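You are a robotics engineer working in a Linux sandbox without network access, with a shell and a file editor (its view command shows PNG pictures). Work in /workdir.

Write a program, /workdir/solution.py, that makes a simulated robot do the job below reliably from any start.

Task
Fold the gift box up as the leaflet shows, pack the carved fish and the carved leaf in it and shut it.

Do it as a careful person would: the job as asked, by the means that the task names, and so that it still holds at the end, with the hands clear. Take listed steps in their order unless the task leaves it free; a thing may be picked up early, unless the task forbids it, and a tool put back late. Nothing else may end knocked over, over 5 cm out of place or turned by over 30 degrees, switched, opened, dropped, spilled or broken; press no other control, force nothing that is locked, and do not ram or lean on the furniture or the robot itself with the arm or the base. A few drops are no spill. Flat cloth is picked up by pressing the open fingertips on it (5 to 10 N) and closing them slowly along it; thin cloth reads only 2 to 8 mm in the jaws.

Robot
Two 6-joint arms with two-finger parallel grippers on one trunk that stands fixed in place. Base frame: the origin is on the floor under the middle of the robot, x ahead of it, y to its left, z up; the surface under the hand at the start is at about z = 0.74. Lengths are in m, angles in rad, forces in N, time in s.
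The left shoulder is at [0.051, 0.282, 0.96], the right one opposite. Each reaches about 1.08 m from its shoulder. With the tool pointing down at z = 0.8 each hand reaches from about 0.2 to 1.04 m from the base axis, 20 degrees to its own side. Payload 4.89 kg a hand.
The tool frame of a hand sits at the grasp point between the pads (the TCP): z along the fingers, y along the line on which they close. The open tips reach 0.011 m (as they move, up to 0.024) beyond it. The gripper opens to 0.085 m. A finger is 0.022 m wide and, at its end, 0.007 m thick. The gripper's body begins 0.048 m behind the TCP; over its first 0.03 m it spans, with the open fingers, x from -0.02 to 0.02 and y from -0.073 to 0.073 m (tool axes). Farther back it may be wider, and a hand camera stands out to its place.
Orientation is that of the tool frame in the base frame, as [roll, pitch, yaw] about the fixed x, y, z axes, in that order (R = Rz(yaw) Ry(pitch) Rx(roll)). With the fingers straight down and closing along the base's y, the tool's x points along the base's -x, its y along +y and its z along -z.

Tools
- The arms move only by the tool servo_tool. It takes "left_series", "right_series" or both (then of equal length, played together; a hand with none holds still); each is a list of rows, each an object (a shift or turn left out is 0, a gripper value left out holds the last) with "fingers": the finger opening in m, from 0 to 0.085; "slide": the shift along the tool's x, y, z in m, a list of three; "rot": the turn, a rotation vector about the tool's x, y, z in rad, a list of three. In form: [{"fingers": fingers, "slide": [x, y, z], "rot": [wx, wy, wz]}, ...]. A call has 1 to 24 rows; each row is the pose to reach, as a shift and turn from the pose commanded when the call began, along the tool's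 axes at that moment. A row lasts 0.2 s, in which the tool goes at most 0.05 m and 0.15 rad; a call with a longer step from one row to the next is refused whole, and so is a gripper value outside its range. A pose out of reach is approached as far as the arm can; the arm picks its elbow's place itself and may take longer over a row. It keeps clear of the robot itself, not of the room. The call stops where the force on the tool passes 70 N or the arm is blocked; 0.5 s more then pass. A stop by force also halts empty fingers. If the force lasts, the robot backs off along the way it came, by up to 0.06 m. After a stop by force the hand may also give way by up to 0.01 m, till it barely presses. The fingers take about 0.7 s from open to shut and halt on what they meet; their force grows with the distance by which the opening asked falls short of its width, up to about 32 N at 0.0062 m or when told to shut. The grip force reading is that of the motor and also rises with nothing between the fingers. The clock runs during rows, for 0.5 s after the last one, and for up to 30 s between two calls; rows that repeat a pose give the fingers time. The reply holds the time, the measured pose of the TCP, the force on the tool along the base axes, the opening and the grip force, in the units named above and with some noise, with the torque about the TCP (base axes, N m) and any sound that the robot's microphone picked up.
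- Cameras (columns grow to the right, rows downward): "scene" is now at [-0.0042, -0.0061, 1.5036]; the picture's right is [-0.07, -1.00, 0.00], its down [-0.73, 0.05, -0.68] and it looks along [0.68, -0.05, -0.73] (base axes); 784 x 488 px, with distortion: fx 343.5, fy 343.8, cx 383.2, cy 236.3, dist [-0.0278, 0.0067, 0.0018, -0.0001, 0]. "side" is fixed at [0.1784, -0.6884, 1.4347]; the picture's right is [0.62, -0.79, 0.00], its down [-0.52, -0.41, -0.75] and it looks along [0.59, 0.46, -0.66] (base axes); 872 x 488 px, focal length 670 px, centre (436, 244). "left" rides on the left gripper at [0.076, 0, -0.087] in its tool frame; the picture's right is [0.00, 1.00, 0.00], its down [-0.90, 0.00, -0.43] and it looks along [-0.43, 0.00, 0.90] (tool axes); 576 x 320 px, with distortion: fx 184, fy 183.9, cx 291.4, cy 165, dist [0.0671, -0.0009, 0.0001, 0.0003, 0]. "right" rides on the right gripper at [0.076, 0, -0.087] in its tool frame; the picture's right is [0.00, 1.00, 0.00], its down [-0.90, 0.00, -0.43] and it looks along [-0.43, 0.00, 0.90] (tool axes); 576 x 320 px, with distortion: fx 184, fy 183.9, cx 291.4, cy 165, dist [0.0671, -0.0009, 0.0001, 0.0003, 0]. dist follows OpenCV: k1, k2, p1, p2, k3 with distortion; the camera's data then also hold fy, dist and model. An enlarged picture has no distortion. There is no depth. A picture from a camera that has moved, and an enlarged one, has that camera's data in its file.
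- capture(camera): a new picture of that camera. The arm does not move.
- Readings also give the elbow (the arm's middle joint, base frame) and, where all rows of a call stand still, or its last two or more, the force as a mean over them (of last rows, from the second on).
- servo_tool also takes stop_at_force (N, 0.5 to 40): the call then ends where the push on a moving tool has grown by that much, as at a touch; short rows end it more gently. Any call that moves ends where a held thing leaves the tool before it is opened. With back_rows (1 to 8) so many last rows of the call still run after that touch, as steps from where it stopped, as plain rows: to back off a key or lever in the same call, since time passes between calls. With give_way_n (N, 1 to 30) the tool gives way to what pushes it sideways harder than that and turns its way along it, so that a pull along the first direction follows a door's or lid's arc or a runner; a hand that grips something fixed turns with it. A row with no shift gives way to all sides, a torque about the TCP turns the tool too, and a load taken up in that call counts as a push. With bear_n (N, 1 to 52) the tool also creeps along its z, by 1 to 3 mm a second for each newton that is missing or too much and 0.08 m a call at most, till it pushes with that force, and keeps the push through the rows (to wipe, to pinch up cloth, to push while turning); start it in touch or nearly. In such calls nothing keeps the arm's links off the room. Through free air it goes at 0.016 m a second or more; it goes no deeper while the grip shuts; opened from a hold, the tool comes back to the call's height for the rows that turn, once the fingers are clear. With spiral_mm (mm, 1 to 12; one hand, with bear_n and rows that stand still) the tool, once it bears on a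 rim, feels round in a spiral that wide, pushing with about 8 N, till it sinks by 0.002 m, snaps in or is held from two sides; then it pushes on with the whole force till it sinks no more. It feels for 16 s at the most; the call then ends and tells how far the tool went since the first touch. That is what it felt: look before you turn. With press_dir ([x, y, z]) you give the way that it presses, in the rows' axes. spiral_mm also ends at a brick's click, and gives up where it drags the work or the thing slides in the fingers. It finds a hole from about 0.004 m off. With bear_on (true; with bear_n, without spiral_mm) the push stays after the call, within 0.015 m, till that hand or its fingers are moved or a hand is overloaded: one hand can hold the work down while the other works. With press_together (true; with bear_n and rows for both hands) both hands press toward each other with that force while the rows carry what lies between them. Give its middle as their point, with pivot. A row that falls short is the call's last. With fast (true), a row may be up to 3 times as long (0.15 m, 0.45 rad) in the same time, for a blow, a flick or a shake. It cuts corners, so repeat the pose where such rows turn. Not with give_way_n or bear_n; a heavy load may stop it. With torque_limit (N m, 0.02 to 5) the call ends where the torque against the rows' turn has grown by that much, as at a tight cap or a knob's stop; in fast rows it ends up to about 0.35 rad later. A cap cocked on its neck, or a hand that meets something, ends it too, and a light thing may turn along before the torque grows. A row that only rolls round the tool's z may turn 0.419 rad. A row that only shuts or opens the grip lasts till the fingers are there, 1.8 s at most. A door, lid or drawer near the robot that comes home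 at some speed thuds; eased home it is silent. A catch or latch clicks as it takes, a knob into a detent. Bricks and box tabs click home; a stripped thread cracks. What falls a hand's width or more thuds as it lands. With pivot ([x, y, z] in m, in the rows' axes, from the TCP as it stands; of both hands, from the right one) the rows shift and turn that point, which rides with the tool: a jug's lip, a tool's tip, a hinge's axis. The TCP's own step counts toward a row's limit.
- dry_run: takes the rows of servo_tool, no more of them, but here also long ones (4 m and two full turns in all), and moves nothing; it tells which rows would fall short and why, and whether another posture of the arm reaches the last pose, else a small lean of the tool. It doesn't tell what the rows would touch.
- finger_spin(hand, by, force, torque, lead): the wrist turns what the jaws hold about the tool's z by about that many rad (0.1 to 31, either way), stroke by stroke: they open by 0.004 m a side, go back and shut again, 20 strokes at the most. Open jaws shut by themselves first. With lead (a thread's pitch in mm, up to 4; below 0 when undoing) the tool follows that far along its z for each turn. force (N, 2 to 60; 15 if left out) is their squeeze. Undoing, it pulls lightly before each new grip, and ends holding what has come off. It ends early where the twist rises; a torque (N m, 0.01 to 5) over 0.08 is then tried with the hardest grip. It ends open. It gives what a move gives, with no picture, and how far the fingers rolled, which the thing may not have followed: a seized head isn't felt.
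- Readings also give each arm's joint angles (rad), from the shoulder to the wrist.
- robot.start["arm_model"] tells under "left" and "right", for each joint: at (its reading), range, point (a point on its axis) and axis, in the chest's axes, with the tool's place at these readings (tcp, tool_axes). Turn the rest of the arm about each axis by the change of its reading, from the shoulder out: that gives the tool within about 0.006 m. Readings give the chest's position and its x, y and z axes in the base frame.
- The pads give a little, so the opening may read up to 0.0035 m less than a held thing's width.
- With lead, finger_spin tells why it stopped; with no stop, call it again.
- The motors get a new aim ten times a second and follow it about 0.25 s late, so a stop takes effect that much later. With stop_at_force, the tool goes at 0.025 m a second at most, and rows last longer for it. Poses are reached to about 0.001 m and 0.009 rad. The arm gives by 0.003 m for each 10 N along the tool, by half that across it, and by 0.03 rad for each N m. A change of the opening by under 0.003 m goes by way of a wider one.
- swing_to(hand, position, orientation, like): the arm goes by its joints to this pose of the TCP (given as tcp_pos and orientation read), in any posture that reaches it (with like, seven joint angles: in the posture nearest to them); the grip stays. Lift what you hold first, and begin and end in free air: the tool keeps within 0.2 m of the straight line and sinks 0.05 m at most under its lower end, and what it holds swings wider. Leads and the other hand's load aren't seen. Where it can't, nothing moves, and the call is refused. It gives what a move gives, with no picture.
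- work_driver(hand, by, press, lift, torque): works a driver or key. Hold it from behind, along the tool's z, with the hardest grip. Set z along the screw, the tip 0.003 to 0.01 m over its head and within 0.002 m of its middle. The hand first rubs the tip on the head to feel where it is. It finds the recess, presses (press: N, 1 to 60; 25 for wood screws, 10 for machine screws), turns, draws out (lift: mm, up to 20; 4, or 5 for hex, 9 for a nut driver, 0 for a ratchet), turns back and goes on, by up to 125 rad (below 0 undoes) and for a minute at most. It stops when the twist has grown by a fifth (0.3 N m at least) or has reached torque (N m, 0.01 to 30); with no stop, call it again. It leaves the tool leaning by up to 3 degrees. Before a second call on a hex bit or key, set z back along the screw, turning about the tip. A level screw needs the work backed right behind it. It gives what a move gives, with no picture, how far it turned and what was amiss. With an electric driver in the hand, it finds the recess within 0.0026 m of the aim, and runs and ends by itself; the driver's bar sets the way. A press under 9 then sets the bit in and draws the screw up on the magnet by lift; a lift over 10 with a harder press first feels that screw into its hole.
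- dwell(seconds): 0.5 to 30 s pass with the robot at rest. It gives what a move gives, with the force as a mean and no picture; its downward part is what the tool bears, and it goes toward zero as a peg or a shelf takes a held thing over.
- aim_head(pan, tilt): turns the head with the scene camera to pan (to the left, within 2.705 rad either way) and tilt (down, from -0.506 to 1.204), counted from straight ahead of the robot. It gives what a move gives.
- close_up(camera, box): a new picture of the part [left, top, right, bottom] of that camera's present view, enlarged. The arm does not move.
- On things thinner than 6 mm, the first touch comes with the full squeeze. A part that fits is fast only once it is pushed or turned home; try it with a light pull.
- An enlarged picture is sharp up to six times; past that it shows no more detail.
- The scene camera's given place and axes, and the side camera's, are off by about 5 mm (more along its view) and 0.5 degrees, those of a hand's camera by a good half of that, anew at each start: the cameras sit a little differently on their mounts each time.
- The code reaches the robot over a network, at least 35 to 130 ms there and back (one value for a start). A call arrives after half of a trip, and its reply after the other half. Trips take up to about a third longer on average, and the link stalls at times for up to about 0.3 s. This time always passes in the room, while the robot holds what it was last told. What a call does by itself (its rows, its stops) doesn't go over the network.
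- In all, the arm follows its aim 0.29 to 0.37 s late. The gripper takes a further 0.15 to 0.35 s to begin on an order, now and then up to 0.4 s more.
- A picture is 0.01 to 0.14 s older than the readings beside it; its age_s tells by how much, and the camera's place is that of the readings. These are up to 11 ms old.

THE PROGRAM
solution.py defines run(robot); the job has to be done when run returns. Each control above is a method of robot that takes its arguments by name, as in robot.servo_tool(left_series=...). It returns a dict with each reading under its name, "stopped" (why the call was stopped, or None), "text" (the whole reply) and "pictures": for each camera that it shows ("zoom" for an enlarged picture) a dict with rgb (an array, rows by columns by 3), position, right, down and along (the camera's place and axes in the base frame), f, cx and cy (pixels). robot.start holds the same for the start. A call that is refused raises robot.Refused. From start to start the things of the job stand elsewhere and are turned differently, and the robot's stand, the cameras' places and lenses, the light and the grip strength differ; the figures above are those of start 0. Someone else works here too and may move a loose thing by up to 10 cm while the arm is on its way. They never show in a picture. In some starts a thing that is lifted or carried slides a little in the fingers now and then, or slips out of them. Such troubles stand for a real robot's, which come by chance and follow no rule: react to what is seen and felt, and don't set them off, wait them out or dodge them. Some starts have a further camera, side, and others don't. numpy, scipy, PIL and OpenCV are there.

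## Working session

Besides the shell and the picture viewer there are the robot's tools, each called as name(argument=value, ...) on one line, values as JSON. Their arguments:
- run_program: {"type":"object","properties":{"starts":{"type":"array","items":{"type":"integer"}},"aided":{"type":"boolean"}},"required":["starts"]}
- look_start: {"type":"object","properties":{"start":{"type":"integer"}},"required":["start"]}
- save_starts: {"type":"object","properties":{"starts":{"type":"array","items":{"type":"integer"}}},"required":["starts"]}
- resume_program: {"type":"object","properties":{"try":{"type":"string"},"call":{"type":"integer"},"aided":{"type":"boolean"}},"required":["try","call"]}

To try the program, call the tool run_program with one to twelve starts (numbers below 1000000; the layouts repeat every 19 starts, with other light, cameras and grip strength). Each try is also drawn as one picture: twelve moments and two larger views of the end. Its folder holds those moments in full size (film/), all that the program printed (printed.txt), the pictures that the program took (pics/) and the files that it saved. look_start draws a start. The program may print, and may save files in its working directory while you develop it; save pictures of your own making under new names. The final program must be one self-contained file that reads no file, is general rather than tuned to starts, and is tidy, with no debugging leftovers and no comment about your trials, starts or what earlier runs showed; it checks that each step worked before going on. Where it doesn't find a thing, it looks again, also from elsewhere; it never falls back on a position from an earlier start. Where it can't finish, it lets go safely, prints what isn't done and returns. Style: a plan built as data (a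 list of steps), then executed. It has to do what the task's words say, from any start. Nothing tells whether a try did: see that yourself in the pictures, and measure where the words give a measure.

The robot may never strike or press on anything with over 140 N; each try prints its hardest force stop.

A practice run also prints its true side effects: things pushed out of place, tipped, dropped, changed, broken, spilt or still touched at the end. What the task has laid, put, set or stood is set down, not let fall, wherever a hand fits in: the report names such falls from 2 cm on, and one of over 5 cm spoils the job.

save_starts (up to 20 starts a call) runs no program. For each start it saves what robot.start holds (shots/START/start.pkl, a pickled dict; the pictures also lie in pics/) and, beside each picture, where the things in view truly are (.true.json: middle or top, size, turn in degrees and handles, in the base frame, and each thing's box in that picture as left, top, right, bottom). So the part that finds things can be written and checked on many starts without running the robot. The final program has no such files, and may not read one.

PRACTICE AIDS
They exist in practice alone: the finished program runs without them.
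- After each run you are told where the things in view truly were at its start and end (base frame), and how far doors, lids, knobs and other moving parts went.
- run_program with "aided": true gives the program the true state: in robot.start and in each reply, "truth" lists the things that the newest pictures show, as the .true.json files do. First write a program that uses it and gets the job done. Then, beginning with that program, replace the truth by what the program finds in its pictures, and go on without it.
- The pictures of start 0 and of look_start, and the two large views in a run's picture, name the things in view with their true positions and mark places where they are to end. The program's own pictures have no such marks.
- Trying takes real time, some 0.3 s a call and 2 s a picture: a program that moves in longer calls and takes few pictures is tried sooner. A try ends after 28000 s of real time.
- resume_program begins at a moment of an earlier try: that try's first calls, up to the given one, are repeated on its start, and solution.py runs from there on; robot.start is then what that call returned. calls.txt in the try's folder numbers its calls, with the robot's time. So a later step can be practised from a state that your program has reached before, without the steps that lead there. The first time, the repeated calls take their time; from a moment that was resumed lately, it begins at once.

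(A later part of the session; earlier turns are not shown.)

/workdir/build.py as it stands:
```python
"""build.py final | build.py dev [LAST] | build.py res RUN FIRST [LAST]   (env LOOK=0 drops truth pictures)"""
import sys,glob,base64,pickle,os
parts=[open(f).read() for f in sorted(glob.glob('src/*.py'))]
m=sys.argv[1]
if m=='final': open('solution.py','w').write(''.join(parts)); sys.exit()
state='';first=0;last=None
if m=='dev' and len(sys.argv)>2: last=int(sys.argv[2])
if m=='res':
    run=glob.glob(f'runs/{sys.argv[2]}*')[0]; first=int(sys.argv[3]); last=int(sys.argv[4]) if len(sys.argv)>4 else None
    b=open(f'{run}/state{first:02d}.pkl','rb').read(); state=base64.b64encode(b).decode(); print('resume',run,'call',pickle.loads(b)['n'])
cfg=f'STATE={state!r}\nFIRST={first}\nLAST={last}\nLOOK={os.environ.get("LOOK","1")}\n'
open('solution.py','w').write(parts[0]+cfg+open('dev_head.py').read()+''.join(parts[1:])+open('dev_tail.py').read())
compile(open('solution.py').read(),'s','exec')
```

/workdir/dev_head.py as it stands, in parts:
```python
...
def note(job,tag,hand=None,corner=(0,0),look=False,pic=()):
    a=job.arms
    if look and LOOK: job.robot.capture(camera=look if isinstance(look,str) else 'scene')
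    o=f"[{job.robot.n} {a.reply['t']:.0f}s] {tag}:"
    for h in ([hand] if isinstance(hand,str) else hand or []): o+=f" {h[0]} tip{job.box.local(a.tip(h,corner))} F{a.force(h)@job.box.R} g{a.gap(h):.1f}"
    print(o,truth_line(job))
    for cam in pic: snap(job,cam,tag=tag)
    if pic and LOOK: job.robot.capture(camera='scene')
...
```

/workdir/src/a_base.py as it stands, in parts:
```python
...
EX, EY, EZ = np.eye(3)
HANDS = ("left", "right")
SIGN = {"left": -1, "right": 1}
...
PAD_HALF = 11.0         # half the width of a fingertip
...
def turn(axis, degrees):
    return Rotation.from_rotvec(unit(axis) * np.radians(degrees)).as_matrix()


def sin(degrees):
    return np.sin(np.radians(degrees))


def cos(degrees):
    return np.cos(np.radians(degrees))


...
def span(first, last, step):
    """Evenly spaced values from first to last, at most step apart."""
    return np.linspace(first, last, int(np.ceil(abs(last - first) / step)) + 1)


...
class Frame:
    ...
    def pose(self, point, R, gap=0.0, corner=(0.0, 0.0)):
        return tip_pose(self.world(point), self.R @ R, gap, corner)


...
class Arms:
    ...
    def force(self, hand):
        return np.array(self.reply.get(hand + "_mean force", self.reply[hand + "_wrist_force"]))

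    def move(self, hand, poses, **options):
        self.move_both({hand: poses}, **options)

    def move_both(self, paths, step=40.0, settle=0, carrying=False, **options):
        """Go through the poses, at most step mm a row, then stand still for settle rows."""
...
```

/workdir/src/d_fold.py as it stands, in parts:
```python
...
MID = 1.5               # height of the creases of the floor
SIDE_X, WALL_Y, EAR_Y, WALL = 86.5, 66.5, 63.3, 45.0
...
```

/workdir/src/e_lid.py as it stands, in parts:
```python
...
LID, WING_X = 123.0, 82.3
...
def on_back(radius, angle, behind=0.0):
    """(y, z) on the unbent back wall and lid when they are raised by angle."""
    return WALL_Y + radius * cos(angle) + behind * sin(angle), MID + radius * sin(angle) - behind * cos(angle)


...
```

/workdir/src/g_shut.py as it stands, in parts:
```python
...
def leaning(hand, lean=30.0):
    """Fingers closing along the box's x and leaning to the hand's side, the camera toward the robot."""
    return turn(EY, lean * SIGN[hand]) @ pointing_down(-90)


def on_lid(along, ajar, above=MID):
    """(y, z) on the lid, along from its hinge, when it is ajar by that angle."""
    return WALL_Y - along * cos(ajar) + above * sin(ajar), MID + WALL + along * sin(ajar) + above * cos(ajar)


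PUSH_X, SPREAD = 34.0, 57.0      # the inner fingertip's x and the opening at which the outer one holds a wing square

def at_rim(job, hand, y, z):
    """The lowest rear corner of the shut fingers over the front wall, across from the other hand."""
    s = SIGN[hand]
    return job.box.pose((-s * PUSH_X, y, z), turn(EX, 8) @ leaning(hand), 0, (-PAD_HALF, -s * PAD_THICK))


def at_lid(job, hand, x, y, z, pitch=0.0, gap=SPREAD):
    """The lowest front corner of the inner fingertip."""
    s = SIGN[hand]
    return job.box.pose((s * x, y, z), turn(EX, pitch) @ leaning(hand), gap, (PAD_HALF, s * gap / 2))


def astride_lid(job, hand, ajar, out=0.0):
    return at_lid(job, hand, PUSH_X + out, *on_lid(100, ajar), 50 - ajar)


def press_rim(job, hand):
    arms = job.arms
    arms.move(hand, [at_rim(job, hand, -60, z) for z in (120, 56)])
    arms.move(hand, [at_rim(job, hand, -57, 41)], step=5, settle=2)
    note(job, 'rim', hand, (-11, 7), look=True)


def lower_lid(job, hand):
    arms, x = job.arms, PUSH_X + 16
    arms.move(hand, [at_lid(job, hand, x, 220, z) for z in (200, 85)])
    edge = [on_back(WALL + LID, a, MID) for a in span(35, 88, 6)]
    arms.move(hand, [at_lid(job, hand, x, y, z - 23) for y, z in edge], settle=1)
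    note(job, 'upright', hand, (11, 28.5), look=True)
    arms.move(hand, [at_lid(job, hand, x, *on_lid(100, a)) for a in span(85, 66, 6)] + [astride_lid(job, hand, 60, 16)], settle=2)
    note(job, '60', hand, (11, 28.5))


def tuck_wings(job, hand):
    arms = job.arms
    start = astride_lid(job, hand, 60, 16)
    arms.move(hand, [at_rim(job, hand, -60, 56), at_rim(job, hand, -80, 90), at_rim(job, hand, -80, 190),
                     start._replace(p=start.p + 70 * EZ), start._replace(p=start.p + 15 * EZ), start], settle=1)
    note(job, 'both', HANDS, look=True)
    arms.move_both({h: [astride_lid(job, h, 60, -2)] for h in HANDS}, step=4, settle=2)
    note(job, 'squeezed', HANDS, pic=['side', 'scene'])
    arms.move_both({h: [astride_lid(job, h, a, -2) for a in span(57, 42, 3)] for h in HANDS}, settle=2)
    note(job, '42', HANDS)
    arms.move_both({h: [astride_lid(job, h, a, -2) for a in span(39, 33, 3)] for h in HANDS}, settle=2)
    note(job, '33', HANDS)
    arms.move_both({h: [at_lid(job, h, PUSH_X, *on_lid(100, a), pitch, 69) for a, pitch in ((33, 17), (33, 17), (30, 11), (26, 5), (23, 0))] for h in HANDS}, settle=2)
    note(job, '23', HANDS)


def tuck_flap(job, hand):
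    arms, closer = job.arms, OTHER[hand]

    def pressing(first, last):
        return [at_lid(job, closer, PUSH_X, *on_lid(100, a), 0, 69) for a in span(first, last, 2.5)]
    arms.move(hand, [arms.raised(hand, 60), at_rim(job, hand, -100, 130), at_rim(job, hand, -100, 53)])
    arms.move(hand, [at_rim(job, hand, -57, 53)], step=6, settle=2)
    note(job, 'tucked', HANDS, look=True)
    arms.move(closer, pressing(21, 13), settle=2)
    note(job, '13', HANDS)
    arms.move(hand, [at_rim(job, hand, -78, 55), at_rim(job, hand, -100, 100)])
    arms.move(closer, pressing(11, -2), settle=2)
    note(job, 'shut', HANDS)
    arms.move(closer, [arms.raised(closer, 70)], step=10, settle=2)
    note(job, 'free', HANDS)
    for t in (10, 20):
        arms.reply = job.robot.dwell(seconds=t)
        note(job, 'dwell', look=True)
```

resume_program(try="runs/021_start18", call=86, aided=true)

```text
start 18: the program ran to its end; ended at 336 s after 74 calls; force stops 0; side effects: gift box on the floor; picture: runs/028_start18/film.png
truly, at the start (base frame, m): gift box middle [0.725, 0.017, 0.741], turned -83.0 degrees; carved fish middle [0.627, 0.278, 0.758], turned -104.0 degrees; gift box inside top [0.726, 0.018, 0.743], turned -83.0 degrees; carved leaf middle [0.709, 0.258, 0.758], turned -104.0 degrees; order board middle [0.668, 0.267, 0.744], turned -104.0 degrees; duster middle [0.686, 0.499, 0.758], its own corners [[0.747, 0.561, 0.741], [0.788, 0.443, 0.753], [0.56, 0.438, 0.741], [0.644, 0.606, 0.741]], 34% lying open; gift box left side middle [0.711, 0.126, 0.741], turned to 0.0 degrees (shut 90.0, open 0.0); gift box right front ear middle [0.647, -0.102, 0.741], turned to -0.0 degrees (shut 90.0, open 0.0); orange t-shirt middle [0.891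, 0.477, 0.783], its own corners (two of the hem, then the upper outer ends) [[0.9, 0.383, 0.744], [0.874, 0.487, 0.742], [1.019, 0.397, 0.752], [0.825, 0.412, 0.741]], the middle of its top edge [0.924, 0.587, 0.744], 12% lying open; gift box left front ear middle [0.62, 0.114, 0.741], turned to -0.0 degrees (shut 90.0, open 0.0); gift box inner wall middle [0.585, 0.0, 0.741], turned to 0.0 degrees (shut 90.0, open 0.0); gift box wall top middle [0.61, 0.003, 0.741], turned to -0.0 degrees (shut 90.0, open 0.0); gift box left back ear middle [0.799, 0.136, 0.741], turned to 0.0 degrees (shut 90.0, open 0.0); gift box front wall middle [0.636, 0.006, 0.741], turned to -0.0 degrees (shut 90.0, open 0.0); gift box right side middle [0.738, -0.091, 0.741], turned to 0.0 degrees (shut 90.0, open 0.0); gift box left lid wing middle [0.887, 0.137, 0.741], turned to 0.0 degrees (shut 90.0, open 0.0)
truly, at the end (base frame, m): gift box middle [0.361, 0.132, 0.001], turned 16.0 degrees; carved fish middle [0.627, 0.278, 0.758], turned -104.0 degrees; gift box inside top [0.361, 0.134, 0.003], turned 16.0 degrees; carved leaf middle [0.709, 0.258, 0.758], turned -104.0 degrees; order board middle [0.668, 0.267, 0.744], turned -104.0 degrees
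truly, parts that move: gift box left side turns from 90 (shut) to 0 (open) degrees: 0 at the start, 0 to 89 on the way, 89 at the end; gift box right front ear turns from 90 (shut) to 0 (open) degrees: -0 at the start, -0 to -0 on the way, -0 at the end; gift box left front ear turns from 90 (shut) to 0 (open) degrees: -0 at the start, -0 to 90.9 on the way, 90.9 at the end; gift box inner wall turns from 90 (shut) to 0 (open) degrees: 0 at the start, 0 to 94.9 on the way, 92.8 at the end; gift box wall top turns from 90 (shut) to 0 (open) degrees: -0 at the start, -0 to 86.3 on the way, 86.2 at the end; gift box left back ear turns from 90 (shut) to 0 (open) degrees: 0 at the start, 0 to 92.3 on the way, 92 at the end; gift box front wall turns from 90 (shut) to 0 (open) degrees: -0 at the start, -0 to 90.6 on the way, 90.6 at the end; gift box right side turns from 90 (shut) to 0 (open) degrees: 0 at the start, 0 to 89 on the way, 89 at the end
```

```bash
cd /workdir && ./L | grep -v "away done"
```

```text
15:44:21
runs/028_start18
resync left
[89 194s] gripped: r tip[ 39.1 -64.   22.6] F[-0.   0.1  0. ] g9.7 box[ 0 -1  2] 0/0 
[89 194s] == 26 grip done (8): box[ 0 -1  2] 0/0 
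[95 204s] upright: l tip[-104.2   63.6  116.3] F[ 0.8  0.8 -0.7] g23.5 box[-1 -1  4] 1/1 BW79 LID9 LW4
[97 208s] pinched: l tip[-62.3  73.5 145.5] F[ 0.9  0.2 -0.1] g2.6 box[0 0 3] 0/0 BW82 LID8
[104 217s] seated: l tip[-62.3  73.5 144.3] F[0.2 0.4 2.8] g3.2 box[0 0 1] 0/0 BW81 LID8
[104 217s] == 27 back done (58): box[0 0 1] 0/0 BW81 LID8
[106 224s] pushed: l tip[-70.1  73.5 136.1] F[ 0.8 -0.2  2.6] g3.4 r tip[ -0.1  47.7 160.1] F[-0.1  1.   5.4] g0.0 box[-2 -3  1] -1/0 BW79 LID11 FLAP115
[107 225s] free: l tip[-70.3  73.8 136.2] F[0.1 1.2 3.5] g3.4 r tip[  0.1  46.9 209.6] F[ 0.6 -0.2 -0.4] g0.0 box[-1 -2  1] -1/0 BW79 LID11 FLAP59
[107 225s] == 28 flap done (76): box[-1 -2  1] -1/0 BW79 LID11 FLAP59
[108 228s] == 29 reach done (80): box[-1 -2  1] 0/0 BW79 LID10 FLAP59
[112 232s] pinched: l tip[-62.6  73.8 144. ] F[-0.1  0.6  3.3] g3.0 r tip[ 93.   74.2 115.2] F[-0.3 -0.3 -0.4] g2.7 box[ 0 -1  1] 0/0 BW79 LID11 FLAP59
[113 236s] turned: l tip[-62.1  73.8 144. ] F[1.3 0.9 3.1] g3.0 r tip[ 82.7  62.6 115.8] F[-1.9 -1.1 -0.1] g3.0 box[ 0 -2  2] 0/0 BW79 LID11 FLAP59 RW87
[114 238s] == 30 right wing done (104): box[ 0 -2  1] 0/0 BW78 LID11 FLAP59 RW47
[118 243s] pinched: l tip[-93.3  73.7 116. ] F[ 0.1  0.1 -0.1] g2.9 r tip[ 89.8  66.  116. ] F[-0.4 -0.   0.7] g2.7 box[ 0 -2  2] 0/0 BW79 LID11 FLAP59 RW47
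[119 246s] turned: l tip[-82.4  63.1 116.7] F[-0.7 -0.4  0.5] g3.1 r tip[ 90.5  66.  116.5] F[0.5 0.7 0.5] g2.7 box[ 1 -1  2] 0/0 BW80 LID10 FLAP58 LW87 RW47
[120 248s] == 31 left wing done (127): box[ 0 -1  2] 0/0 BW79 LID10 FLAP58 LW47 RW47
[122 251s] == 32 leave done (130): box[-1 -1  2] 0/0 BW79 LID10 FLAP58 LW44 RW47
[125 256s] gripped: l tip[-38.5 -64.2  23.5] F[0.  0.3 0.1] g9.5 box[-1 -1  2] 0/0 BW80 LID10 FLAP58 RW47
[125 256s] == 34 grip done (137): box[-1 -1  2] 0/0 BW80 LID10 FLAP58 RW47
[127 259s] == 35 leave done (142): box[-1 -1  2] 0/0 BW36 LW43 RW43
[129 262s] == 36 let go done (145): box[-1 -1  1] 0/0 BW36 LW43 RW43
[133 270s] rim: l tip[ 34.4 -57.4  46.2] F[-2.  -2.8  9. ] g0.0 box[ 0 -1  1] 0/0 BW36 FLAP58 LW43 RW43
[133 270s] == 38 rim done (154): box[ 0 -1  1] 0/0 BW36 FLAP58 LW43 RW43
[136 275s] upright: r tip[ 50.1  73.6 146.2] F[-0.3  0.9 -1.4] g57.9 box[ 0 -1  2] 0/0 BW83 LID7 FLAP58 LW43 RW43
[137 278s] 60: r tip[ 50.1  17.7 133.8] F[0.4 1.4 0.8] g57.9 box[ 0 -1  2] 0/0 BW91 LID28 FLAP58 LW43 RW46
[137 278s] == 39 lower done (165): box[ 0 -1  2] 0/0 BW91 LID28 FLAP58 LW43 RW46
   >> 138 ['heard: thud']
[139 281s] both: l tip[-73.9  25.  118.1] F[-0.1 -0.4  0.5] g57.2 r tip[ 74.8  25.6 117.6] F[ 0.2 -0.2  0.7] g57.9 box[-201 -263 -739] 106/0 
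[140 283s] squeezed: l tip[-55.6  24.9 117.7] F[-0.1 -0.1  0.4] g57.2 r tip[ 57.5  25.7 117.3] F[-0.2  0.1  0. ] g57.9 box[-201 -263 -739] 106/0 
[145 286s] 42: l tip[-56.2   5.4 102.3] F[-0.6  0.   0. ] g57.2 r tip[ 56.7   5.9 101.7] F[-0.  0.  0.] g57.9 box[-201 -263 -739] 106/0 
[146 288s] 33: l tip[-56.   -2.1  91.9] F[0.  0.1 0.3] g57.2 r tip[56.2 -1.8 91.8] F[0.2 0.1 0.3] g57.9 box[-201 -263 -739] 106/0 
[147 290s] 23: l tip[-62.9 -14.8  71. ] F[-0.  -0.4 -0.3] g69.3 r tip[ 63.9 -14.3  69.5] F[-0.1 -0.2 -0.2] g69.6 box[-201 -263 -739] 106/0 
[147 290s] == 40 wings done (183): box[-201 -263 -739] 106/0 
[150 296s] tucked: l tip[ 40.7 -69.4  54.7] F[-0.1  0.1 -0.3] g0.0 r tip[ 63.9 -14.2  69.5] F[-0.3  0.  -0.1] g69.6 box[-201 -263 -739] 106/0 
[151 298s] 13: l tip[ 40.7 -69.4  54.8] F[-0.1 -0.1  0.3] g0.0 r tip[ 63.  -19.5  53.5] F[-0.2 -0.  -0.1] g69.6 box[-201 -263 -739] 106/0 
[153 302s] shut: l tip[  40.5 -111.6  101.8] F[-0.1  0.1 -0.1] g0.0 r tip[ 63.4 -22.6  27.4] F[ 0.1  0.  -0.1] g69.6 box[-201 -263 -739] 106/0 
[154 304s] free: l tip[  40.5 -111.6  101.8] F[ 0.3 -0.  -0.3] g0.0 r tip[ 63.5 -22.9  97.1] F[-0.   0.1  0.8] g69.6 box[-201 -263 -739] 106/0 
[156 315s] dwell: box[-201 -263 -739] 106/0 
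[158 336s] dwell: box[-201 -263 -739] 106/0 
[158 336s] == 41 tuck done (218): box[-201 -263 -739] 106/0 
[158 336s] end: box[-201 -263 -739] 106/0 
```

```bash
cd /workdir && ls runs/028*/film; sed -n '135,141p' runs/028*/calls.txt | cut -c1-150
```

```text
00_185s.png
01_204s.png
02_217s.png
03_229s.png
04_243s.png
05_270s.png
06_275s.png
07_284s.png
08_315s.png
09_315s.png
10_336s.png
11_336s.png
135 275.0 s servo_tool
136 275.1 s capture
137 277.6 s servo_tool
138 281.1 s servo_tool
139 281.2 s capture
140 283.4 s servo_tool
141 283.4 s capture
```

View /workdir/runs/028_start18/film.png

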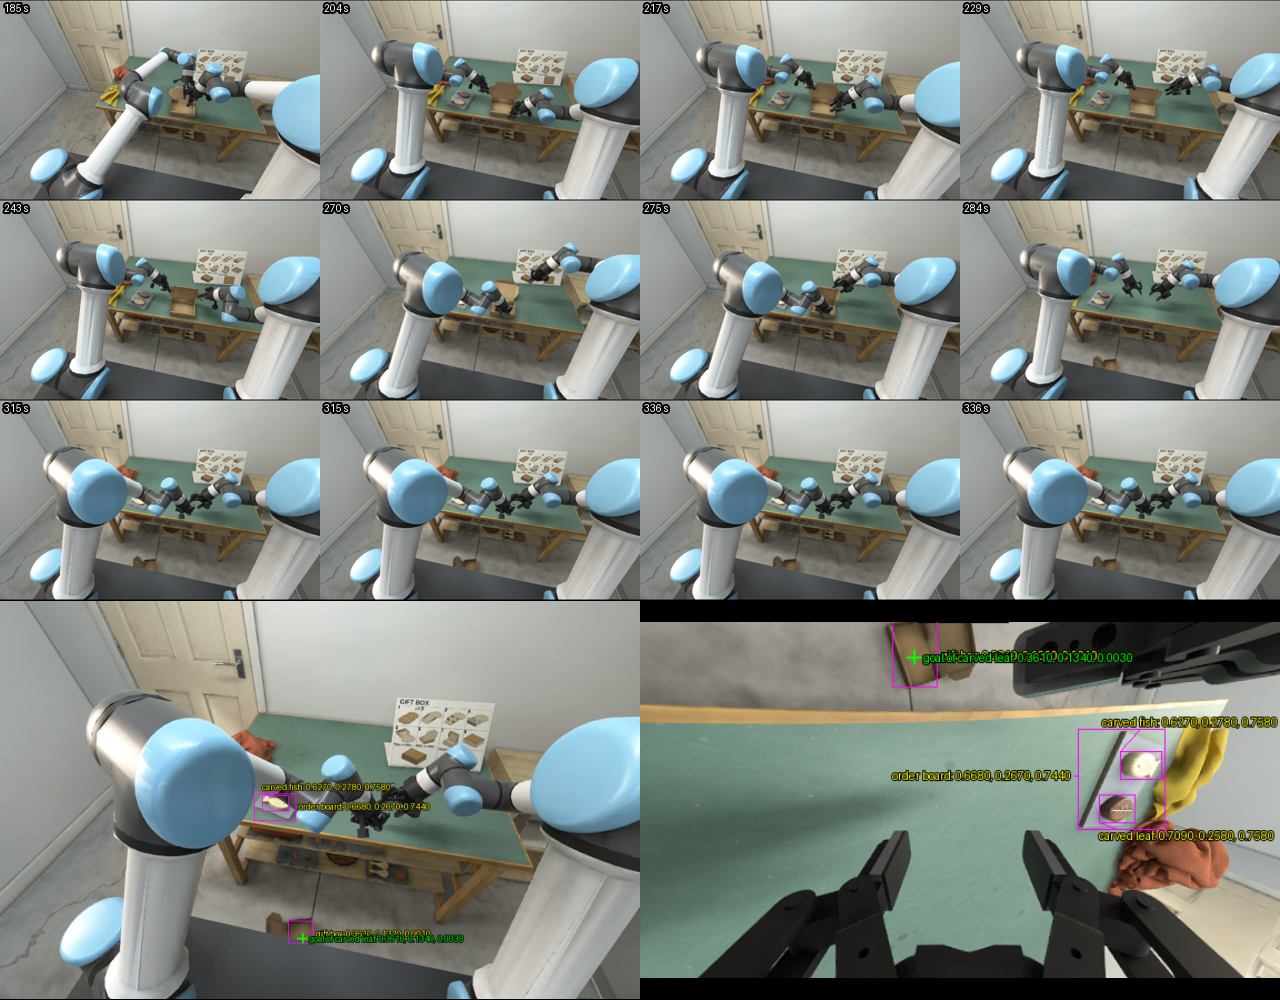

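```bash
cd /workdir
python3 - <<'E'
s=open('src/g_shut.py').read()
s=s.replace("def at_rim(job, hand, y, z):","def at_rim(job, hand, y, z, pitch=8.0):").replace("turn(EX, 8) @ leaning(hand)","turn(EX, pitch) @ leaning(hand)")
a=s.index("def astride_lid"); b=s.index("def tuck_flap")
s=s[:a]+'''def astride_lid(job, hand, ajar, out=0.0):
    """The end of the inner fingertip on the lid's front edge, where the lid cannot push the box away."""
    y, z = on_lid(LID + 0.5, ajar)
    pitch = 0.6 * (56 - ajar)
    return at_lid(job, hand, PUSH_X + out, y - 9 * cos(pitch), z - 9 * sin(pitch), pitch)


def press_rim(job, hand):
    arms = job.arms
    arms.move(hand, [at_rim(job, hand, -54, z, 22) for z in (120, 60)])
    arms.move(hand, [at_rim(job, hand, -54, 45, 22)], step=5, settle=2)
    note(job, 'rim', hand, (-11, 7), look=True)


def lower_lid(job, hand):
    arms, x = job.arms, PUSH_X + 18
    arms.move(hand, [at_lid(job, hand, x, 222, z) for z in (200, 80)])
    edge = [on_back(WALL + LID, a, MID) for a in span(35, 88, 6)]
    arms.move(hand, [at_lid(job, hand, x, y, z - 20) for y, z in edge], settle=1)
    note(job, 'upright', hand, (11, 28.5), look=True)
    arms.move(hand, [at_lid(job, hand, x, *on_lid(np.interp(a, (56, 85), (118, 104)), a)) for a in span(85, 56, 6)], settle=2)
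    note(job, '56', hand, (11, 28.5))
    arms.move(hand, [at_lid(job, hand, x, *on_lid(LID, 56)), astride_lid(job, hand, 56, 18)], step=5, settle=2)
    note(job, 'on top', hand, (11, 28.5), pic=['side'])


def tuck_wings(job, hand):
    arms = job.arms
    start = astride_lid(job, hand, 56, 18)
    arms.move(hand, [at_rim(job, hand, -60, 56, 22)], settle=4)
    note(job, 'rim left', HANDS, look=True)
    arms.move(hand, [at_rim(job, hand, -80, 90, 22), at_rim(job, hand, -80, 190),
                     start._replace(p=start.p + 70 * EZ), start._replace(p=start.p + 15 * EZ), start], settle=1)
    note(job, 'both', HANDS, look=True)
    arms.move_both({h: [astride_lid(job, h, 56, -2)] for h in HANDS}, step=4, settle=2)
    note(job, 'squeezed', HANDS, pic=['side', 'scene'])
    arms.move_both({h: [astride_lid(job, h, a, -2) for a in span(53, 42, 3)] for h in HANDS}, settle=2)
    note(job, '42', HANDS)
    arms.move_both({h: [astride_lid(job, h, a, -2) for a in span(39, 30, 3)] for h in HANDS}, settle=2)
    note(job, '30', HANDS)
    arms.move_both({h: [astride_lid(job, h, 30, 3)] + [at_lid(job, h, PUSH_X, *on_lid(u, a), pitch, 69) for u, a, pitch in ((123, 29, 12), (112, 26, 6), (100, 23, 0))] for h in HANDS}, step=6, settle=2)
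    note(job, '23', HANDS)


'''+s[b:]
open('src/g_shut.py','w').write(s)
E
python3 build.py res 028 38
```

```text
resume runs/028_start18 call 130
```

resume_program(try="runs/028_start18", call=130, aided=true)

```text
start 18: the program ran to its end; ended at 339 s after 35 calls; force stops 0; side effects: gift box on the floor; picture: runs/029_start18/film.png
truly, at the start (base frame, m): gift box middle [0.725, 0.017, 0.741], turned -83.0 degrees; carved fish middle [0.627, 0.278, 0.758], turned -104.0 degrees; gift box inside top [0.726, 0.018, 0.743], turned -83.0 degrees; carved leaf middle [0.709, 0.258, 0.758], turned -104.0 degrees; order board middle [0.668, 0.267, 0.744], turned -104.0 degrees; duster middle [0.686, 0.499, 0.758], its own corners [[0.747, 0.561, 0.741], [0.788, 0.443, 0.753], [0.56, 0.438, 0.741], [0.644, 0.606, 0.741]], 34% lying open; gift box left side middle [0.711, 0.126, 0.741], turned to 0.0 degrees (shut 90.0, open 0.0); gift box right front ear middle [0.647, -0.102, 0.741], turned to -0.0 degrees (shut 90.0, open 0.0); orange t-shirt middle [0.891, 0.477, 0.783], its own corners (two of the hem, then the upper outer ends) [[0.9, 0.383, 0.744], [0.874, 0.487, 0.742], [1.019, 0.397, 0.752], [0.825, 0.412, 0.741]], the middle of its top edge [0.924, 0.587, 0.744], 12% lying open; gift box left front ear middle [0.62, 0.114, 0.741], turned to -0.0 degrees (shut 90.0, open 0.0); gift box inner wall middle [0.585, 0.0, 0.741], turned to 0.0 degrees (shut 90.0, open 0.0); gift box wall top middle [0.61, 0.003, 0.741], turned to -0.0 degrees (shut 90.0, open 0.0); gift box left back ear middle [0.799, 0.136, 0.741], turned to 0.0 degrees (shut 90.0, open 0.0); gift box front wall middle [0.636, 0.006, 0.741], turned to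 -0.0 degrees (shut 90.0, open 0.0); gift box right side middle [0.738, -0.091, 0.741], turned to 0.0 degrees (shut 90.0, open 0.0); gift box left lid wing middle [0.887, 0.137, 0.741], turned to 0.0 degrees (shut 90.0, open 0.0)
truly, at the end (base frame, m): gift box middle [0.484, -0.005, 0.001], turned -110.0 degrees; carved fish middle [0.627, 0.278, 0.758], turned -104.0 degrees; gift box inside top [0.486, -0.005, 0.003], turned -110.0 degrees; carved leaf middle [0.709, 0.258, 0.758], turned -104.0 degrees; order board middle [0.668, 0.267, 0.744], turned -104.0 degrees
truly, parts that move: gift box left side turns from 90 (shut) to 0 (open) degrees: 0 at the start, 0 to 89 on the way, 89 at the end; gift box right front ear turns from 90 (shut) to 0 (open) degrees: -0 at the start, -0 to -0 on the way, -0 at the end; gift box left front ear turns from 90 (shut) to 0 (open) degrees: -0 at the start, -0 to 90.9 on the way, 89.6 at the end; gift box inner wall turns from 90 (shut) to 0 (open) degrees: 0 at the start, 0 to 94.9 on the way, 92.8 at the end; gift box wall top turns from 90 (shut) to 0 (open) degrees: -0 at the start, -0 to 86.3 on the way, 86.3 at the end; gift box left back ear turns from 90 (shut) to 0 (open) degrees: 0 at the start, 0 to 92.3 on the way, 92 at the end; gift box front wall turns from 90 (shut) to 0 (open) degrees: -0 at the start, -0 to 90.6 on the way, 89.4 at the end; gift box right side turns from 90 (shut) to 0 (open) degrees: 0 at the start, 0 to 89 on the way, 89 at the end
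```

```bash
cd /workdir && ./L | grep -v "away done"
```

```text
15:51:41
runs/029_start18
[133 269s] rim: l tip[ 34.4 -54.6  50.5] F[-0.3 -1.1  9.8] g0.0 box[-1 -1  1] 0/0 BW36 FLAP58 RW43
[133 269s] == 38 rim done (8): box[-1 -1  1] 0/0 BW36 FLAP58 RW43
[136 275s] upright: r tip[ 51.7  73.9 149.5] F[1.2 1.2 1.1] g57.8 box[-1 -1  2] 0/0 BW82 LID7 FLAP58 RW43
[137 277s] 56: r tip[ 52.3   1.8 145.2] F[-0.2  1.   0.2] g57.8 box[ 0 -1  5] 0/3 BW91 LID30 FLAP58 LW43 RW43
[138 279s] on top: r tip[ 51.7 -10.5 149.8] F[-0.1  1.2  0.4] g57.8 box[ 0 -1  5] 0/3 BW91 LID34 FLAP58 LW43 RW43
[141 279s] == 39 lower done (32): box[ 0 -1  5] 0/3 BW91 LID34 FLAP58 LW43 RW43
[143 281s] rim left: l tip[ 40.3 -72.   55.6] F[ 0.1 -0.2  0.4] g0.0 r tip[ 76.4   0.3 135.3] F[0.  0.2 0.2] g57.8 box[ -58 -121    1] -38/0 BW48 LID14 FLAP58 LW43 RW43
[145 284s] both: l tip[-75.5  -0.2 135.8] F[-0.7  0.9  0.1] g57.1 r tip[ 76.6   0.3 135.3] F[-0.6 -0.2 -0.2] g57.8 box[ -58 -121    1] -37/1 BW47 LID14 FLAP58 LW43 RW43
[146 286s] squeezed: l tip[-56.8  -0.  136. ] F[ 0.1 -0.1  0.4] g57.1 r tip[ 56.5   0.4 135.5] F[ 0.3 -0.1 -0.1] g57.8 box[ -66 -129   -2] -36/6 BW45 LID14 FLAP58 LW43 RW43
[150 289s] 42: l tip[-56.3 -20.6 117.5] F[-0.1 -0.3 -0.4] g57.1 r tip[ 56.4 -20.2 116.4] F[ 0.2 -0.3  0. ] g57.8 box[ -69 -133   -7] -37/12 BW45 LID14 FLAP58 LW42 RW43
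[151 291s] 30: l tip[-56.7 -35.3  97.7] F[ 0.1 -0.1 -0.1] g57.1 r tip[ 57.  -34.6  96.6] F[0.5 0.1 0.7] g57.8 box[ -83 -142  -10] -43/14 BW44 LID14 FLAP58 LW41 RW43
[152 294s] 23: l tip[-63.7 -14.7  70.7] F[ 0.1 -0.6  0.1] g69.4 r tip[ 64.4 -14.6  69.9] F[0.4 0.4 0.2] g69.6 box[ -91 -142    0] -47/2 BW41 LID13 FLAP58 LW40 RW43
[152 294s] == 40 wings done (61): box[ -91 -142    0] -47/2 BW41 LID13 FLAP58 LW40 RW43
   >> 153 ['heard: thud, thud']
[155 299s] tucked: l tip[ 40.8 -69.1  55.4] F[ 0.1 -0.1  0.1] g0.0 r tip[ 63.9 -13.6  70. ] F[-0.3  0.4 -0. ] g69.6 box[ -64 -140 -739] -20/0 
[156 301s] 13: l tip[ 40.9 -69.1  55.5] F[0.  0.  0.2] g0.0 r tip[ 64.  -19.8  53.3] F[-0. -0.  0.] g69.6 box[ -64 -140 -739] -20/0 
[158 305s] shut: l tip[  40.6 -111.2  102.6] F[ 0.3 -0.   0.1] g0.0 r tip[ 63.4 -22.7  26.8] F[ 0.1 -0.1  0.2] g69.6 box[ -64 -140 -739] -20/0 
[159 307s] free: l tip[  40.6 -111.2  102.6] F[-0.3  0.  -0.1] g0.0 r tip[ 63.7 -23.3  97.8] F[ 0.1 -0.3  0.2] g69.6 box[ -64 -140 -739] -20/0 
[161 318s] dwell: box[ -64 -140 -739] -20/0 
[163 339s] dwell: box[ -64 -140 -739] -20/0 
[163 339s] == 41 tuck done (107): box[ -64 -140 -739] -20/0 
[163 339s] end: box[ -64 -140 -739] -20/0 
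```

View /workdir/pics/a.png

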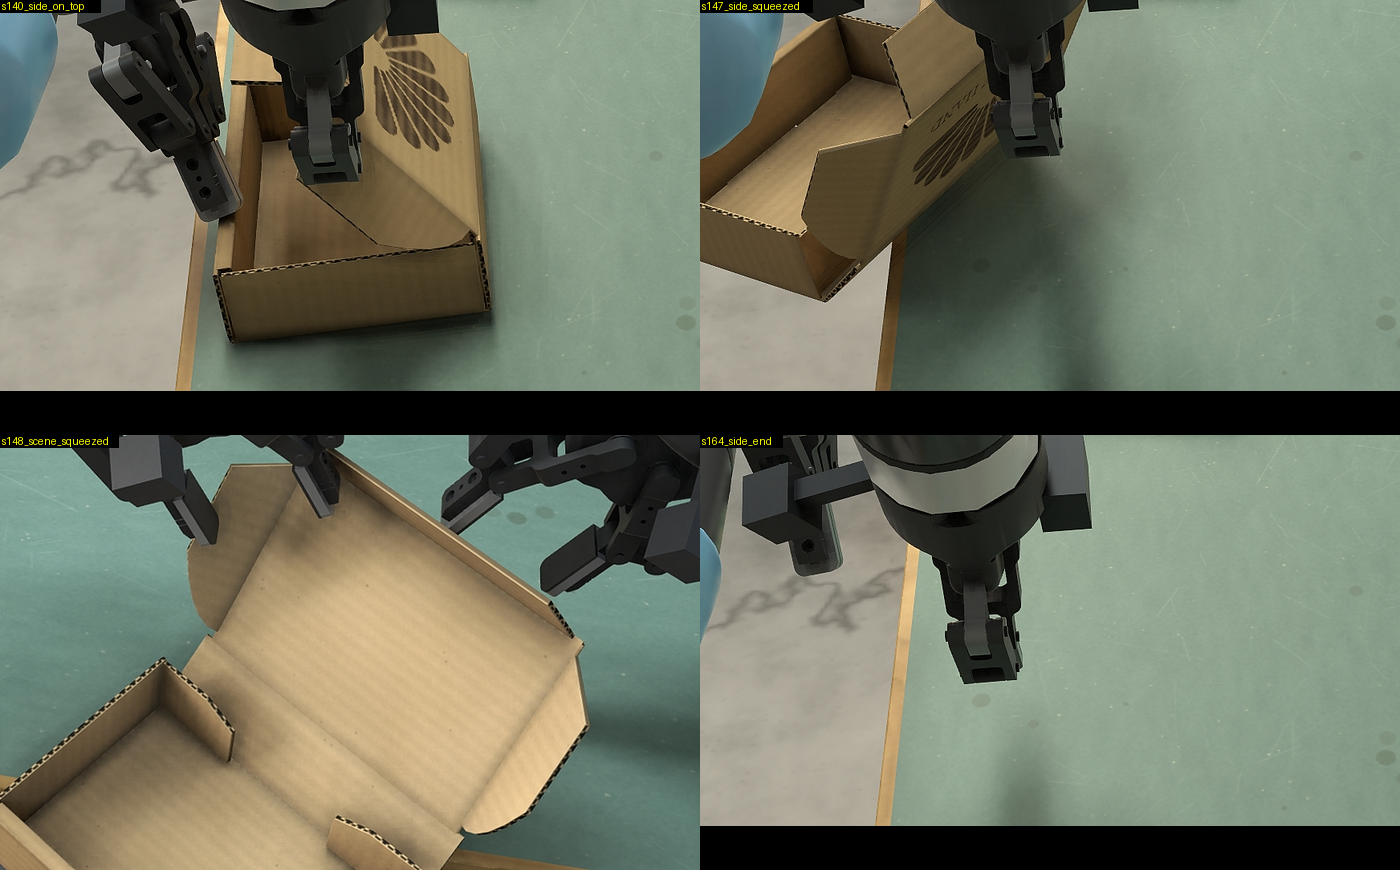

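```bash
cd /workdir && python3 - <<'E'
s=open('src/g_shut.py').read()
s=s.replace("""    arms.move(hand, [at_lid(job, hand, x, *on_lid(LID, 56)), astride_lid(job, hand, 56, 18)], step=5, settle=2)
    note(job, 'on top', hand, (11, 28.5), pic=['side'])
""","""    arms.move(hand, [at_lid(job, hand, x, *on_lid(LID + 9, 54))], step=5, settle=4)
    note(job, 'over', hand, (11, 28.5))
    arms.move(hand, [astride_lid(job, hand, 56, 18)], step=5, settle=6)
    note(job, 'on top', hand, (11, 28.5))
    push = arms.force(hand) @ job.box.R
    assert push[2] > push[1]
""").replace("at_rim(job, hand, -54, 45, 22)","at_rim(job, hand, -54, 42, 22)")
open('src/g_shut.py','w').write(s)
E
python3 build.py res 028 38
```

```text
resume runs/028_start18 call 130
```

resume_program(try="runs/028_start18", call=130, aided=true)

```text
start 18: the program ran to its end; ended at 343 s after 35 calls; force stops 0; side effects: none; picture: runs/030_start18/film.png
truly, at the start (base frame, m): gift box middle [0.725, 0.017, 0.741], turned -83.0 degrees; carved fish middle [0.627, 0.278, 0.758], turned -104.0 degrees; gift box inside top [0.726, 0.018, 0.743], turned -83.0 degrees; carved leaf middle [0.709, 0.258, 0.758], turned -104.0 degrees; order board middle [0.668, 0.267, 0.744], turned -104.0 degrees; duster middle [0.686, 0.499, 0.758], its own corners [[0.747, 0.561, 0.741], [0.788, 0.443, 0.753], [0.56, 0.438, 0.741], [0.644, 0.606, 0.741]], 34% lying open; gift box left side middle [0.711, 0.126, 0.741], turned to 0.0 degrees (shut 90.0, open 0.0); gift box right front ear middle [0.647, -0.102, 0.741], turned to -0.0 degrees (shut 90.0, open 0.0); orange t-shirt middle [0.891, 0.477, 0.783], its own corners (two of the hem, then the upper outer ends) [[0.9, 0.383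, 0.744], [0.874, 0.487, 0.742], [1.019, 0.397, 0.752], [0.825, 0.412, 0.741]], the middle of its top edge [0.924, 0.587, 0.744], 12% lying open; gift box left front ear middle [0.62, 0.114, 0.741], turned to -0.0 degrees (shut 90.0, open 0.0); gift box inner wall middle [0.585, 0.0, 0.741], turned to 0.0 degrees (shut 90.0, open 0.0); gift box wall top middle [0.61, 0.003, 0.741], turned to -0.0 degrees (shut 90.0, open 0.0); gift box left back ear middle [0.799, 0.136, 0.741], turned to 0.0 degrees (shut 90.0, open 0.0); gift box front wall middle [0.636, 0.006, 0.741], turned to -0.0 degrees (shut 90.0, open 0.0); gift box right side middle [0.738, -0.091, 0.741], turned to 0.0 degrees (shut 90.0, open 0.0); gift box left lid wing middle [0.887, 0.137, 0.741], turned to 0.0 degrees (shut 90.0, open 0.0)
truly, at the end (base frame, m): gift box middle [0.671, -0.059, 0.741], turned -101.0 degrees; carved fish middle [0.627, 0.278, 0.758], turned -104.0 degrees; gift box inside top [0.672, -0.059, 0.743], turned -101.0 degrees; carved leaf middle [0.709, 0.258, 0.758], turned -104.0 degrees; gift box right side middle [0.654, -0.144, 0.764], turned to 88.9 degrees (shut 90.0, open 0.0); gift box wall top middle [0.608, -0.047, 0.787], turned to 85.9 degrees (shut 90.0, open 0.0); gift box inner wall middle [0.612, -0.047, 0.765], turned to 93.1 degrees (shut 90.0, open 0.0); gift box front wall middle [0.605, -0.046, 0.764], turned to 89.4 degrees (shut 90.0, open 0.0); gift box right back ear middle [0.72, -0.131, 0.764], turned to 92.5 degrees (shut 90.0, open 0.0); gift box right lid wing middle [0.767, -0.173, 0.836], turned to 43.5 degrees (shut 90.0, open 0.0); gift box left front ear middle [0.619, 0.011, 0.764], turned to 89.6 degrees (shut 90.0, open 0.0); gift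 box back wall middle [0.752, -0.074, 0.757], turned to 44.3 degrees (shut 90.0, open 0.0); gift box lid middle [0.794, -0.082, 0.828], turned to 19.9 degrees (shut 90.0, open 0.0); gift box left side middle [0.687, 0.027, 0.764], turned to 89.0 degrees (shut 90.0, open 0.0); gift box left back ear middle [0.743, -0.01, 0.764], turned to 92.3 degrees (shut 90.0, open 0.0); gift box lid flap middle [0.81, -0.085, 0.899], turned to 59.3 degrees (shut 90.0, open 0.0)
truly, parts that move: gift box left side turns from 90 (shut) to 0 (open) degrees: 0 at the start, 0 to 89 on the way, 89 at the end; gift box right front ear turns from 90 (shut) to 0 (open) degrees: -0 at the start, -0 to 90.8 on the way, 89.6 at the end; gift box left front ear turns from 90 (shut) to 0 (open) degrees: -0 at the start, -0 to 90.8 on the way, 89.6 at the end; gift box inner wall turns from 90 (shut) to 0 (open) degrees: 0 at the start, 0 to 93.1 on the way, 93.1 at the end; gift box wall top turns from 90 (shut) to 0 (open) degrees: -0 at the start, -0 to 86.3 on the way, 85.9 at the end; gift box left back ear turns from 90 (shut) to 0 (open) degrees: 0 at the start, 0 to 92.3 on the way, 92.3 at the end; gift box front wall turns from 90 (shut) to 0 (open) degrees: -0 at the start, -0 to 90.6 on the way, 89.4 at the end; gift box right side turns from 90 (shut) to 0 (open) degrees: 0 at the start, 0 to 89 on the way, 88.9 at the end
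```

```bash
cd /workdir && ./L | grep -v "away done"
```

```text
15:55:40
runs/030_start18
[133 270s] rim: l tip[ 34.2 -54.1  50.2] F[-1.9 -2.4 14.9] g0.0 box[ 0 -1  1] 0/0 BW36 FLAP58 RW43
[133 270s] == 38 rim done (7): box[ 0 -1  1] 0/0 BW36 FLAP58 RW43
[136 275s] upright: r tip[ 51.9  73.7 149.3] F[-0.2  0.9  0.7] g57.8 box[ 0 -1  2] 0/0 BW83 LID7 FLAP58 RW43
[137 277s] 56: r tip[ 52.3   1.6 145. ] F[-0.1  1.1  0.2] g57.8 box[ 0 -1  4] 0/2 BW91 LID31 FLAP58 RW43
[138 279s] over: r tip[ 51.7 -10.4 154.8] F[0.4 1.  0.6] g57.8 box[ 0 -1  3] 0/2 BW91 LID30 FLAP58 RW50
[139 282s] on top: r tip[ 51.9 -10.5 150.1] F[0.2 0.9 1.1] g58.1 box[ 0 -1  2] 0/0 BW91 LID32 FLAP58 RW50
[139 282s] == 39 lower done (27): box[ 0 -1  2] 0/0 BW91 LID32 FLAP58 RW50
[141 283s] rim left: l tip[ 40.6 -72.4  55.8] F[0.  0.1 0.2] g0.0 r tip[ 76.7   0.6 135.8] F[-0.   0.3  1.3] g58.1 box[ 0 -1  1] 0/0 BW91 LID32 FLAP58 RW50
[143 286s] both: l tip[-76.8  -0.4 136.6] F[-1.1  0.1  0.9] g57.1 r tip[ 76.8   0.6 135.3] F[0.3 0.5 1.1] g57.4 box[0 0 1] -1/0 LID33 FLAP58 LW48 RW48
[144 289s] squeezed: l tip[-59.1   0.4 136.4] F[-5.   0.4  0.9] g58.4 r tip[ 58.7   0.1 136.1] F[ 4.7 -0.3  0.8] g58.7 box[-3  3  1] -4/0 LID32 FLAP58 LW94 RW75
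[149 291s] 42: l tip[-58.3 -19.5 120.4] F[-4.3  1.8  6.7] g59.2 r tip[ 58.3 -19.7 120.8] F[4.9 3.1 7.8] g59.8 box[-1  1  2] -4/0 LID43 FLAP60 LW94 RW78
   >> 150 ['stopped in row 6 (left hand): the held thing left the tool; the commanded pose is now the measured one']
[151 295s] 30: l tip[-57.5 -33.2  97. ] F[0.7 0.4 0.2] g57.3 r tip[ 57.7 -34.   96.5] F[-0.8  0.   1.8] g57.5 box[-9 30  1] -15/0 LID45 FLAP85 LW53 RW44
[152 298s] 23: l tip[-64.5 -14.   70.4] F[ 0.2  0.2 -0.1] g69.1 r tip[ 65.3 -13.8  70.1] F[ 0.1  0.2 -0.3] g69.6 box[-10  46   1] -11/0 BW44 LW53 RW44
[152 298s] == 40 wings done (64): box[-10  46   1] -11/0 BW44 LW53 RW44
[155 302s] tucked: l tip[ 39.2 -68.5  55. ] F[ 0.2 -0.1  0.2] g0.0 r tip[ 65.3 -13.9  70.1] F[-0.3 -0.  -0.1] g69.6 box[-10  46   1] -11/0 BW44 LID20 RW44
[156 305s] 13: l tip[ 39.2 -68.5  55.1] F[ 0.1 -0.2  0.1] g0.0 r tip[ 64.6 -19.9  53.2] F[-0.  -0.1 -0.1] g69.6 box[-10  46   1] -11/0 BW44 LID20 RW44
[158 309s] shut: l tip[  39.2 -111.4  101.8] F[-0.1 -0.1  0.2] g0.0 r tip[ 64.6 -22.4  29.5] F[ 0.5 -1.2  4.5] g70.4 box[-11  47   1] -11/0 BW44 LID20 RW44
[159 311s] free: l tip[  39.2 -111.4  101.7] F[0.5 0.2 0.1] g0.0 r tip[ 64.7 -22.6  97.3] F[-0.3  0.1 -0.1] g69.7 box[-10  47   1] -11/0 BW44 LID20 RW44
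[161 322s] dwell: box[-10  47   1] -11/0 BW44 LID20 RW44
[163 342s] dwell: box[-10  47   1] -11/0 BW44 LID20 RW44
[163 342s] == 41 tuck done (115): box[-10  47   1] -11/0 BW44 LID20 RW44
[163 342s] end: box[-10  47   1] -11/0 BW44 LID20 RW44
```

```bash
cd /workdir && python3 - <<'E'
s=open('src/g_shut.py').read()
a=s.index("def at_lid"); b=s.index("def press_rim")
s=s[:a]+'''def at_lid(job, hand, x, y, z, pitch=0.0, gap=SPREAD, lean=17.0, toe=0.0):
    """The lowest front corner of the inner fingertip."""
    s = SIGN[hand]
    R = turn(EX, pitch) @ turn(EZ, -s * toe) @ leaning(hand, lean)
    return job.box.pose((s * x, y, z), R, gap, (PAD_HALF, s * gap / 2))


def astride_lid(job, hand, ajar, squeeze=0.0):
    """The end of the inner fingertip on the lid's front edge, where the lid cannot push the box away."""
    y, z = on_lid(LID + 0.5, ajar)
    pitch = 0.8 * (56 - ajar)
    return at_lid(job, hand, 46 - 19.5 * squeeze, y - 9 * cos(pitch), z - 9 * sin(pitch), pitch,
                  lean=np.interp(squeeze, (0, 0.3, 0.55), (17, 27, 30)), toe=4 * squeeze)


'''+s[b:]
s=s.replace("job.arms, PUSH_X + 18","job.arms, 46").replace("astride_lid(job, hand, 56, 18)","astride_lid(job, hand, 56)")
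s=s.replace("[astride_lid(job, h, 56, -2)]","[astride_lid(job, h, 56, k) for k in span(0.1, 1, 0.1)]").replace("a, -2) for","a, 1) for").replace("astride_lid(job, h, 30, 3)","astride_lid(job, h, 30, 0.5)")
s=s.replace("pitch=8.0","pitch=15.0").replace("[at_rim(job, hand, -57, 53)]","[at_rim(job, hand, -49, 57)]").replace("at_rim(job, hand, -100, 53)","at_rim(job, hand, -100, 57)").replace("-78, 55)","-78, 58)")
s=s.replace(", pic=['side', 'scene']","")
s=s.replace("    note(job, '42', HANDS)\n","    note(job, '42', HANDS)\n    assert arms.force('left')[2] + arms.force('right')[2] < 9\n")
open('src/g_shut.py','w').write(s)
E
python3 build.py res 028 38
```

```text
resume runs/028_start18 call 130
```

resume_program(try="runs/028_start18", call=130, aided=true)

```text
start 18: the program ran to its end; ended at 343 s after 31 calls; force stops 0; side effects: none; picture: runs/031_start18/film.png
truly, at the start (base frame, m): gift box middle [0.725, 0.017, 0.741], turned -83.0 degrees; carved fish middle [0.627, 0.278, 0.758], turned -104.0 degrees; gift box inside top [0.726, 0.018, 0.743], turned -83.0 degrees; carved leaf middle [0.709, 0.258, 0.758], turned -104.0 degrees; order board middle [0.668, 0.267, 0.744], turned -104.0 degrees; duster middle [0.686, 0.499, 0.758], its own corners [[0.747, 0.561, 0.741], [0.788, 0.443, 0.753], [0.56, 0.438, 0.741], [0.644, 0.606, 0.741]], 34% lying open; gift box left side middle [0.711, 0.126, 0.741], turned to 0.0 degrees (shut 90.0, open 0.0); gift box right front ear middle [0.647, -0.102, 0.741], turned to -0.0 degrees (shut 90.0, open 0.0); orange t-shirt middle [0.891, 0.477, 0.783], its own corners (two of the hem, then the upper outer ends) [[0.9, 0.383, 0.744], [0.874, 0.487, 0.742], [1.019, 0.397,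 0.752], [0.825, 0.412, 0.741]], the middle of its top edge [0.924, 0.587, 0.744], 12% lying open; gift box left front ear middle [0.62, 0.114, 0.741], turned to -0.0 degrees (shut 90.0, open 0.0); gift box inner wall middle [0.585, 0.0, 0.741], turned to 0.0 degrees (shut 90.0, open 0.0); gift box wall top middle [0.61, 0.003, 0.741], turned to -0.0 degrees (shut 90.0, open 0.0); gift box left back ear middle [0.799, 0.136, 0.741], turned to 0.0 degrees (shut 90.0, open 0.0); gift box front wall middle [0.636, 0.006, 0.741], turned to -0.0 degrees (shut 90.0, open 0.0); gift box right side middle [0.738, -0.091, 0.741], turned to 0.0 degrees (shut 90.0, open 0.0); gift box left lid wing middle [0.887, 0.137, 0.741], turned to 0.0 degrees (shut 90.0, open 0.0)
truly, at the end (base frame, m): gift box middle [0.656, -0.067, 0.741], turned -88.0 degrees; carved fish middle [0.627, 0.278, 0.758], turned -104.0 degrees; gift box inside top [0.658, -0.066, 0.743], turned -88.0 degrees; carved leaf middle [0.709, 0.258, 0.758], turned -104.0 degrees; gift box wall top middle [0.593, -0.069, 0.787], turned to 86.3 degrees (shut 90.0, open 0.0); gift box lid flap middle [0.584, -0.069, 0.787], turned to 28.3 degrees (shut 90.0, open 0.0); gift box right lid wing middle [0.661, -0.149, 0.774], turned to 87.3 degrees (shut 90.0, open 0.0); gift box right side middle [0.659, -0.153, 0.764], turned to 88.9 degrees (shut 90.0, open 0.0); gift box lid middle [0.662, -0.066, 0.79], turned to 87.1 degrees (shut 90.0, open 0.0); gift box inner wall middle [0.596, -0.069, 0.765], turned to 92.7 degrees (shut 90.0, open 0.0); gift box front wall middle [0.589, -0.069, 0.764], turned to 89.4 degrees (shut 90.0, open 0.0); gift box right back ear middle [0.721, -0.126, 0.764], turned to 92.3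 degrees (shut 90.0, open 0.0); gift box left front ear middle [0.591, -0.011, 0.765], turned to 89.6 degrees (shut 90.0, open 0.0); gift box back wall middle [0.723, -0.064, 0.764], turned to 89.2 degrees (shut 90.0, open 0.0); gift box left lid wing middle [0.655, 0.016, 0.774], turned to 87.3 degrees (shut 90.0, open 0.0); gift box left side middle [0.653, 0.02, 0.764], turned to 89.0 degrees (shut 90.0, open 0.0)
truly, parts that move: gift box left side turns from 90 (shut) to 0 (open) degrees: 0 at the start, 0 to 89 on the way, 89 at the end; gift box right front ear turns from 90 (shut) to 0 (open) degrees: -0 at the start, -0 to 90.8 on the way, 89.6 at the end; gift box left front ear turns from 90 (shut) to 0 (open) degrees: -0 at the start, -0 to 90.9 on the way, 89.6 at the end; gift box inner wall turns from 90 (shut) to 0 (open) degrees: 0 at the start, 0 to 92.9 on the way, 92.7 at the end; gift box wall top turns from 90 (shut) to 0 (open) degrees: -0 at the start, -0 to 86.3 on the way, 86.3 at the end; gift box left back ear turns from 90 (shut) to 0 (open) degrees: 0 at the start, 0 to 92.1 on the way, 92 at the end; gift box front wall turns from 90 (shut) to 0 (open) degrees: -0 at the start, -0 to 90.6 on the way, 89.4 at the end; gift box right side turns from 90 (shut) to 0 (open) degrees: 0 at the start, 0 to 89 on the way, 88.9 at the end
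```

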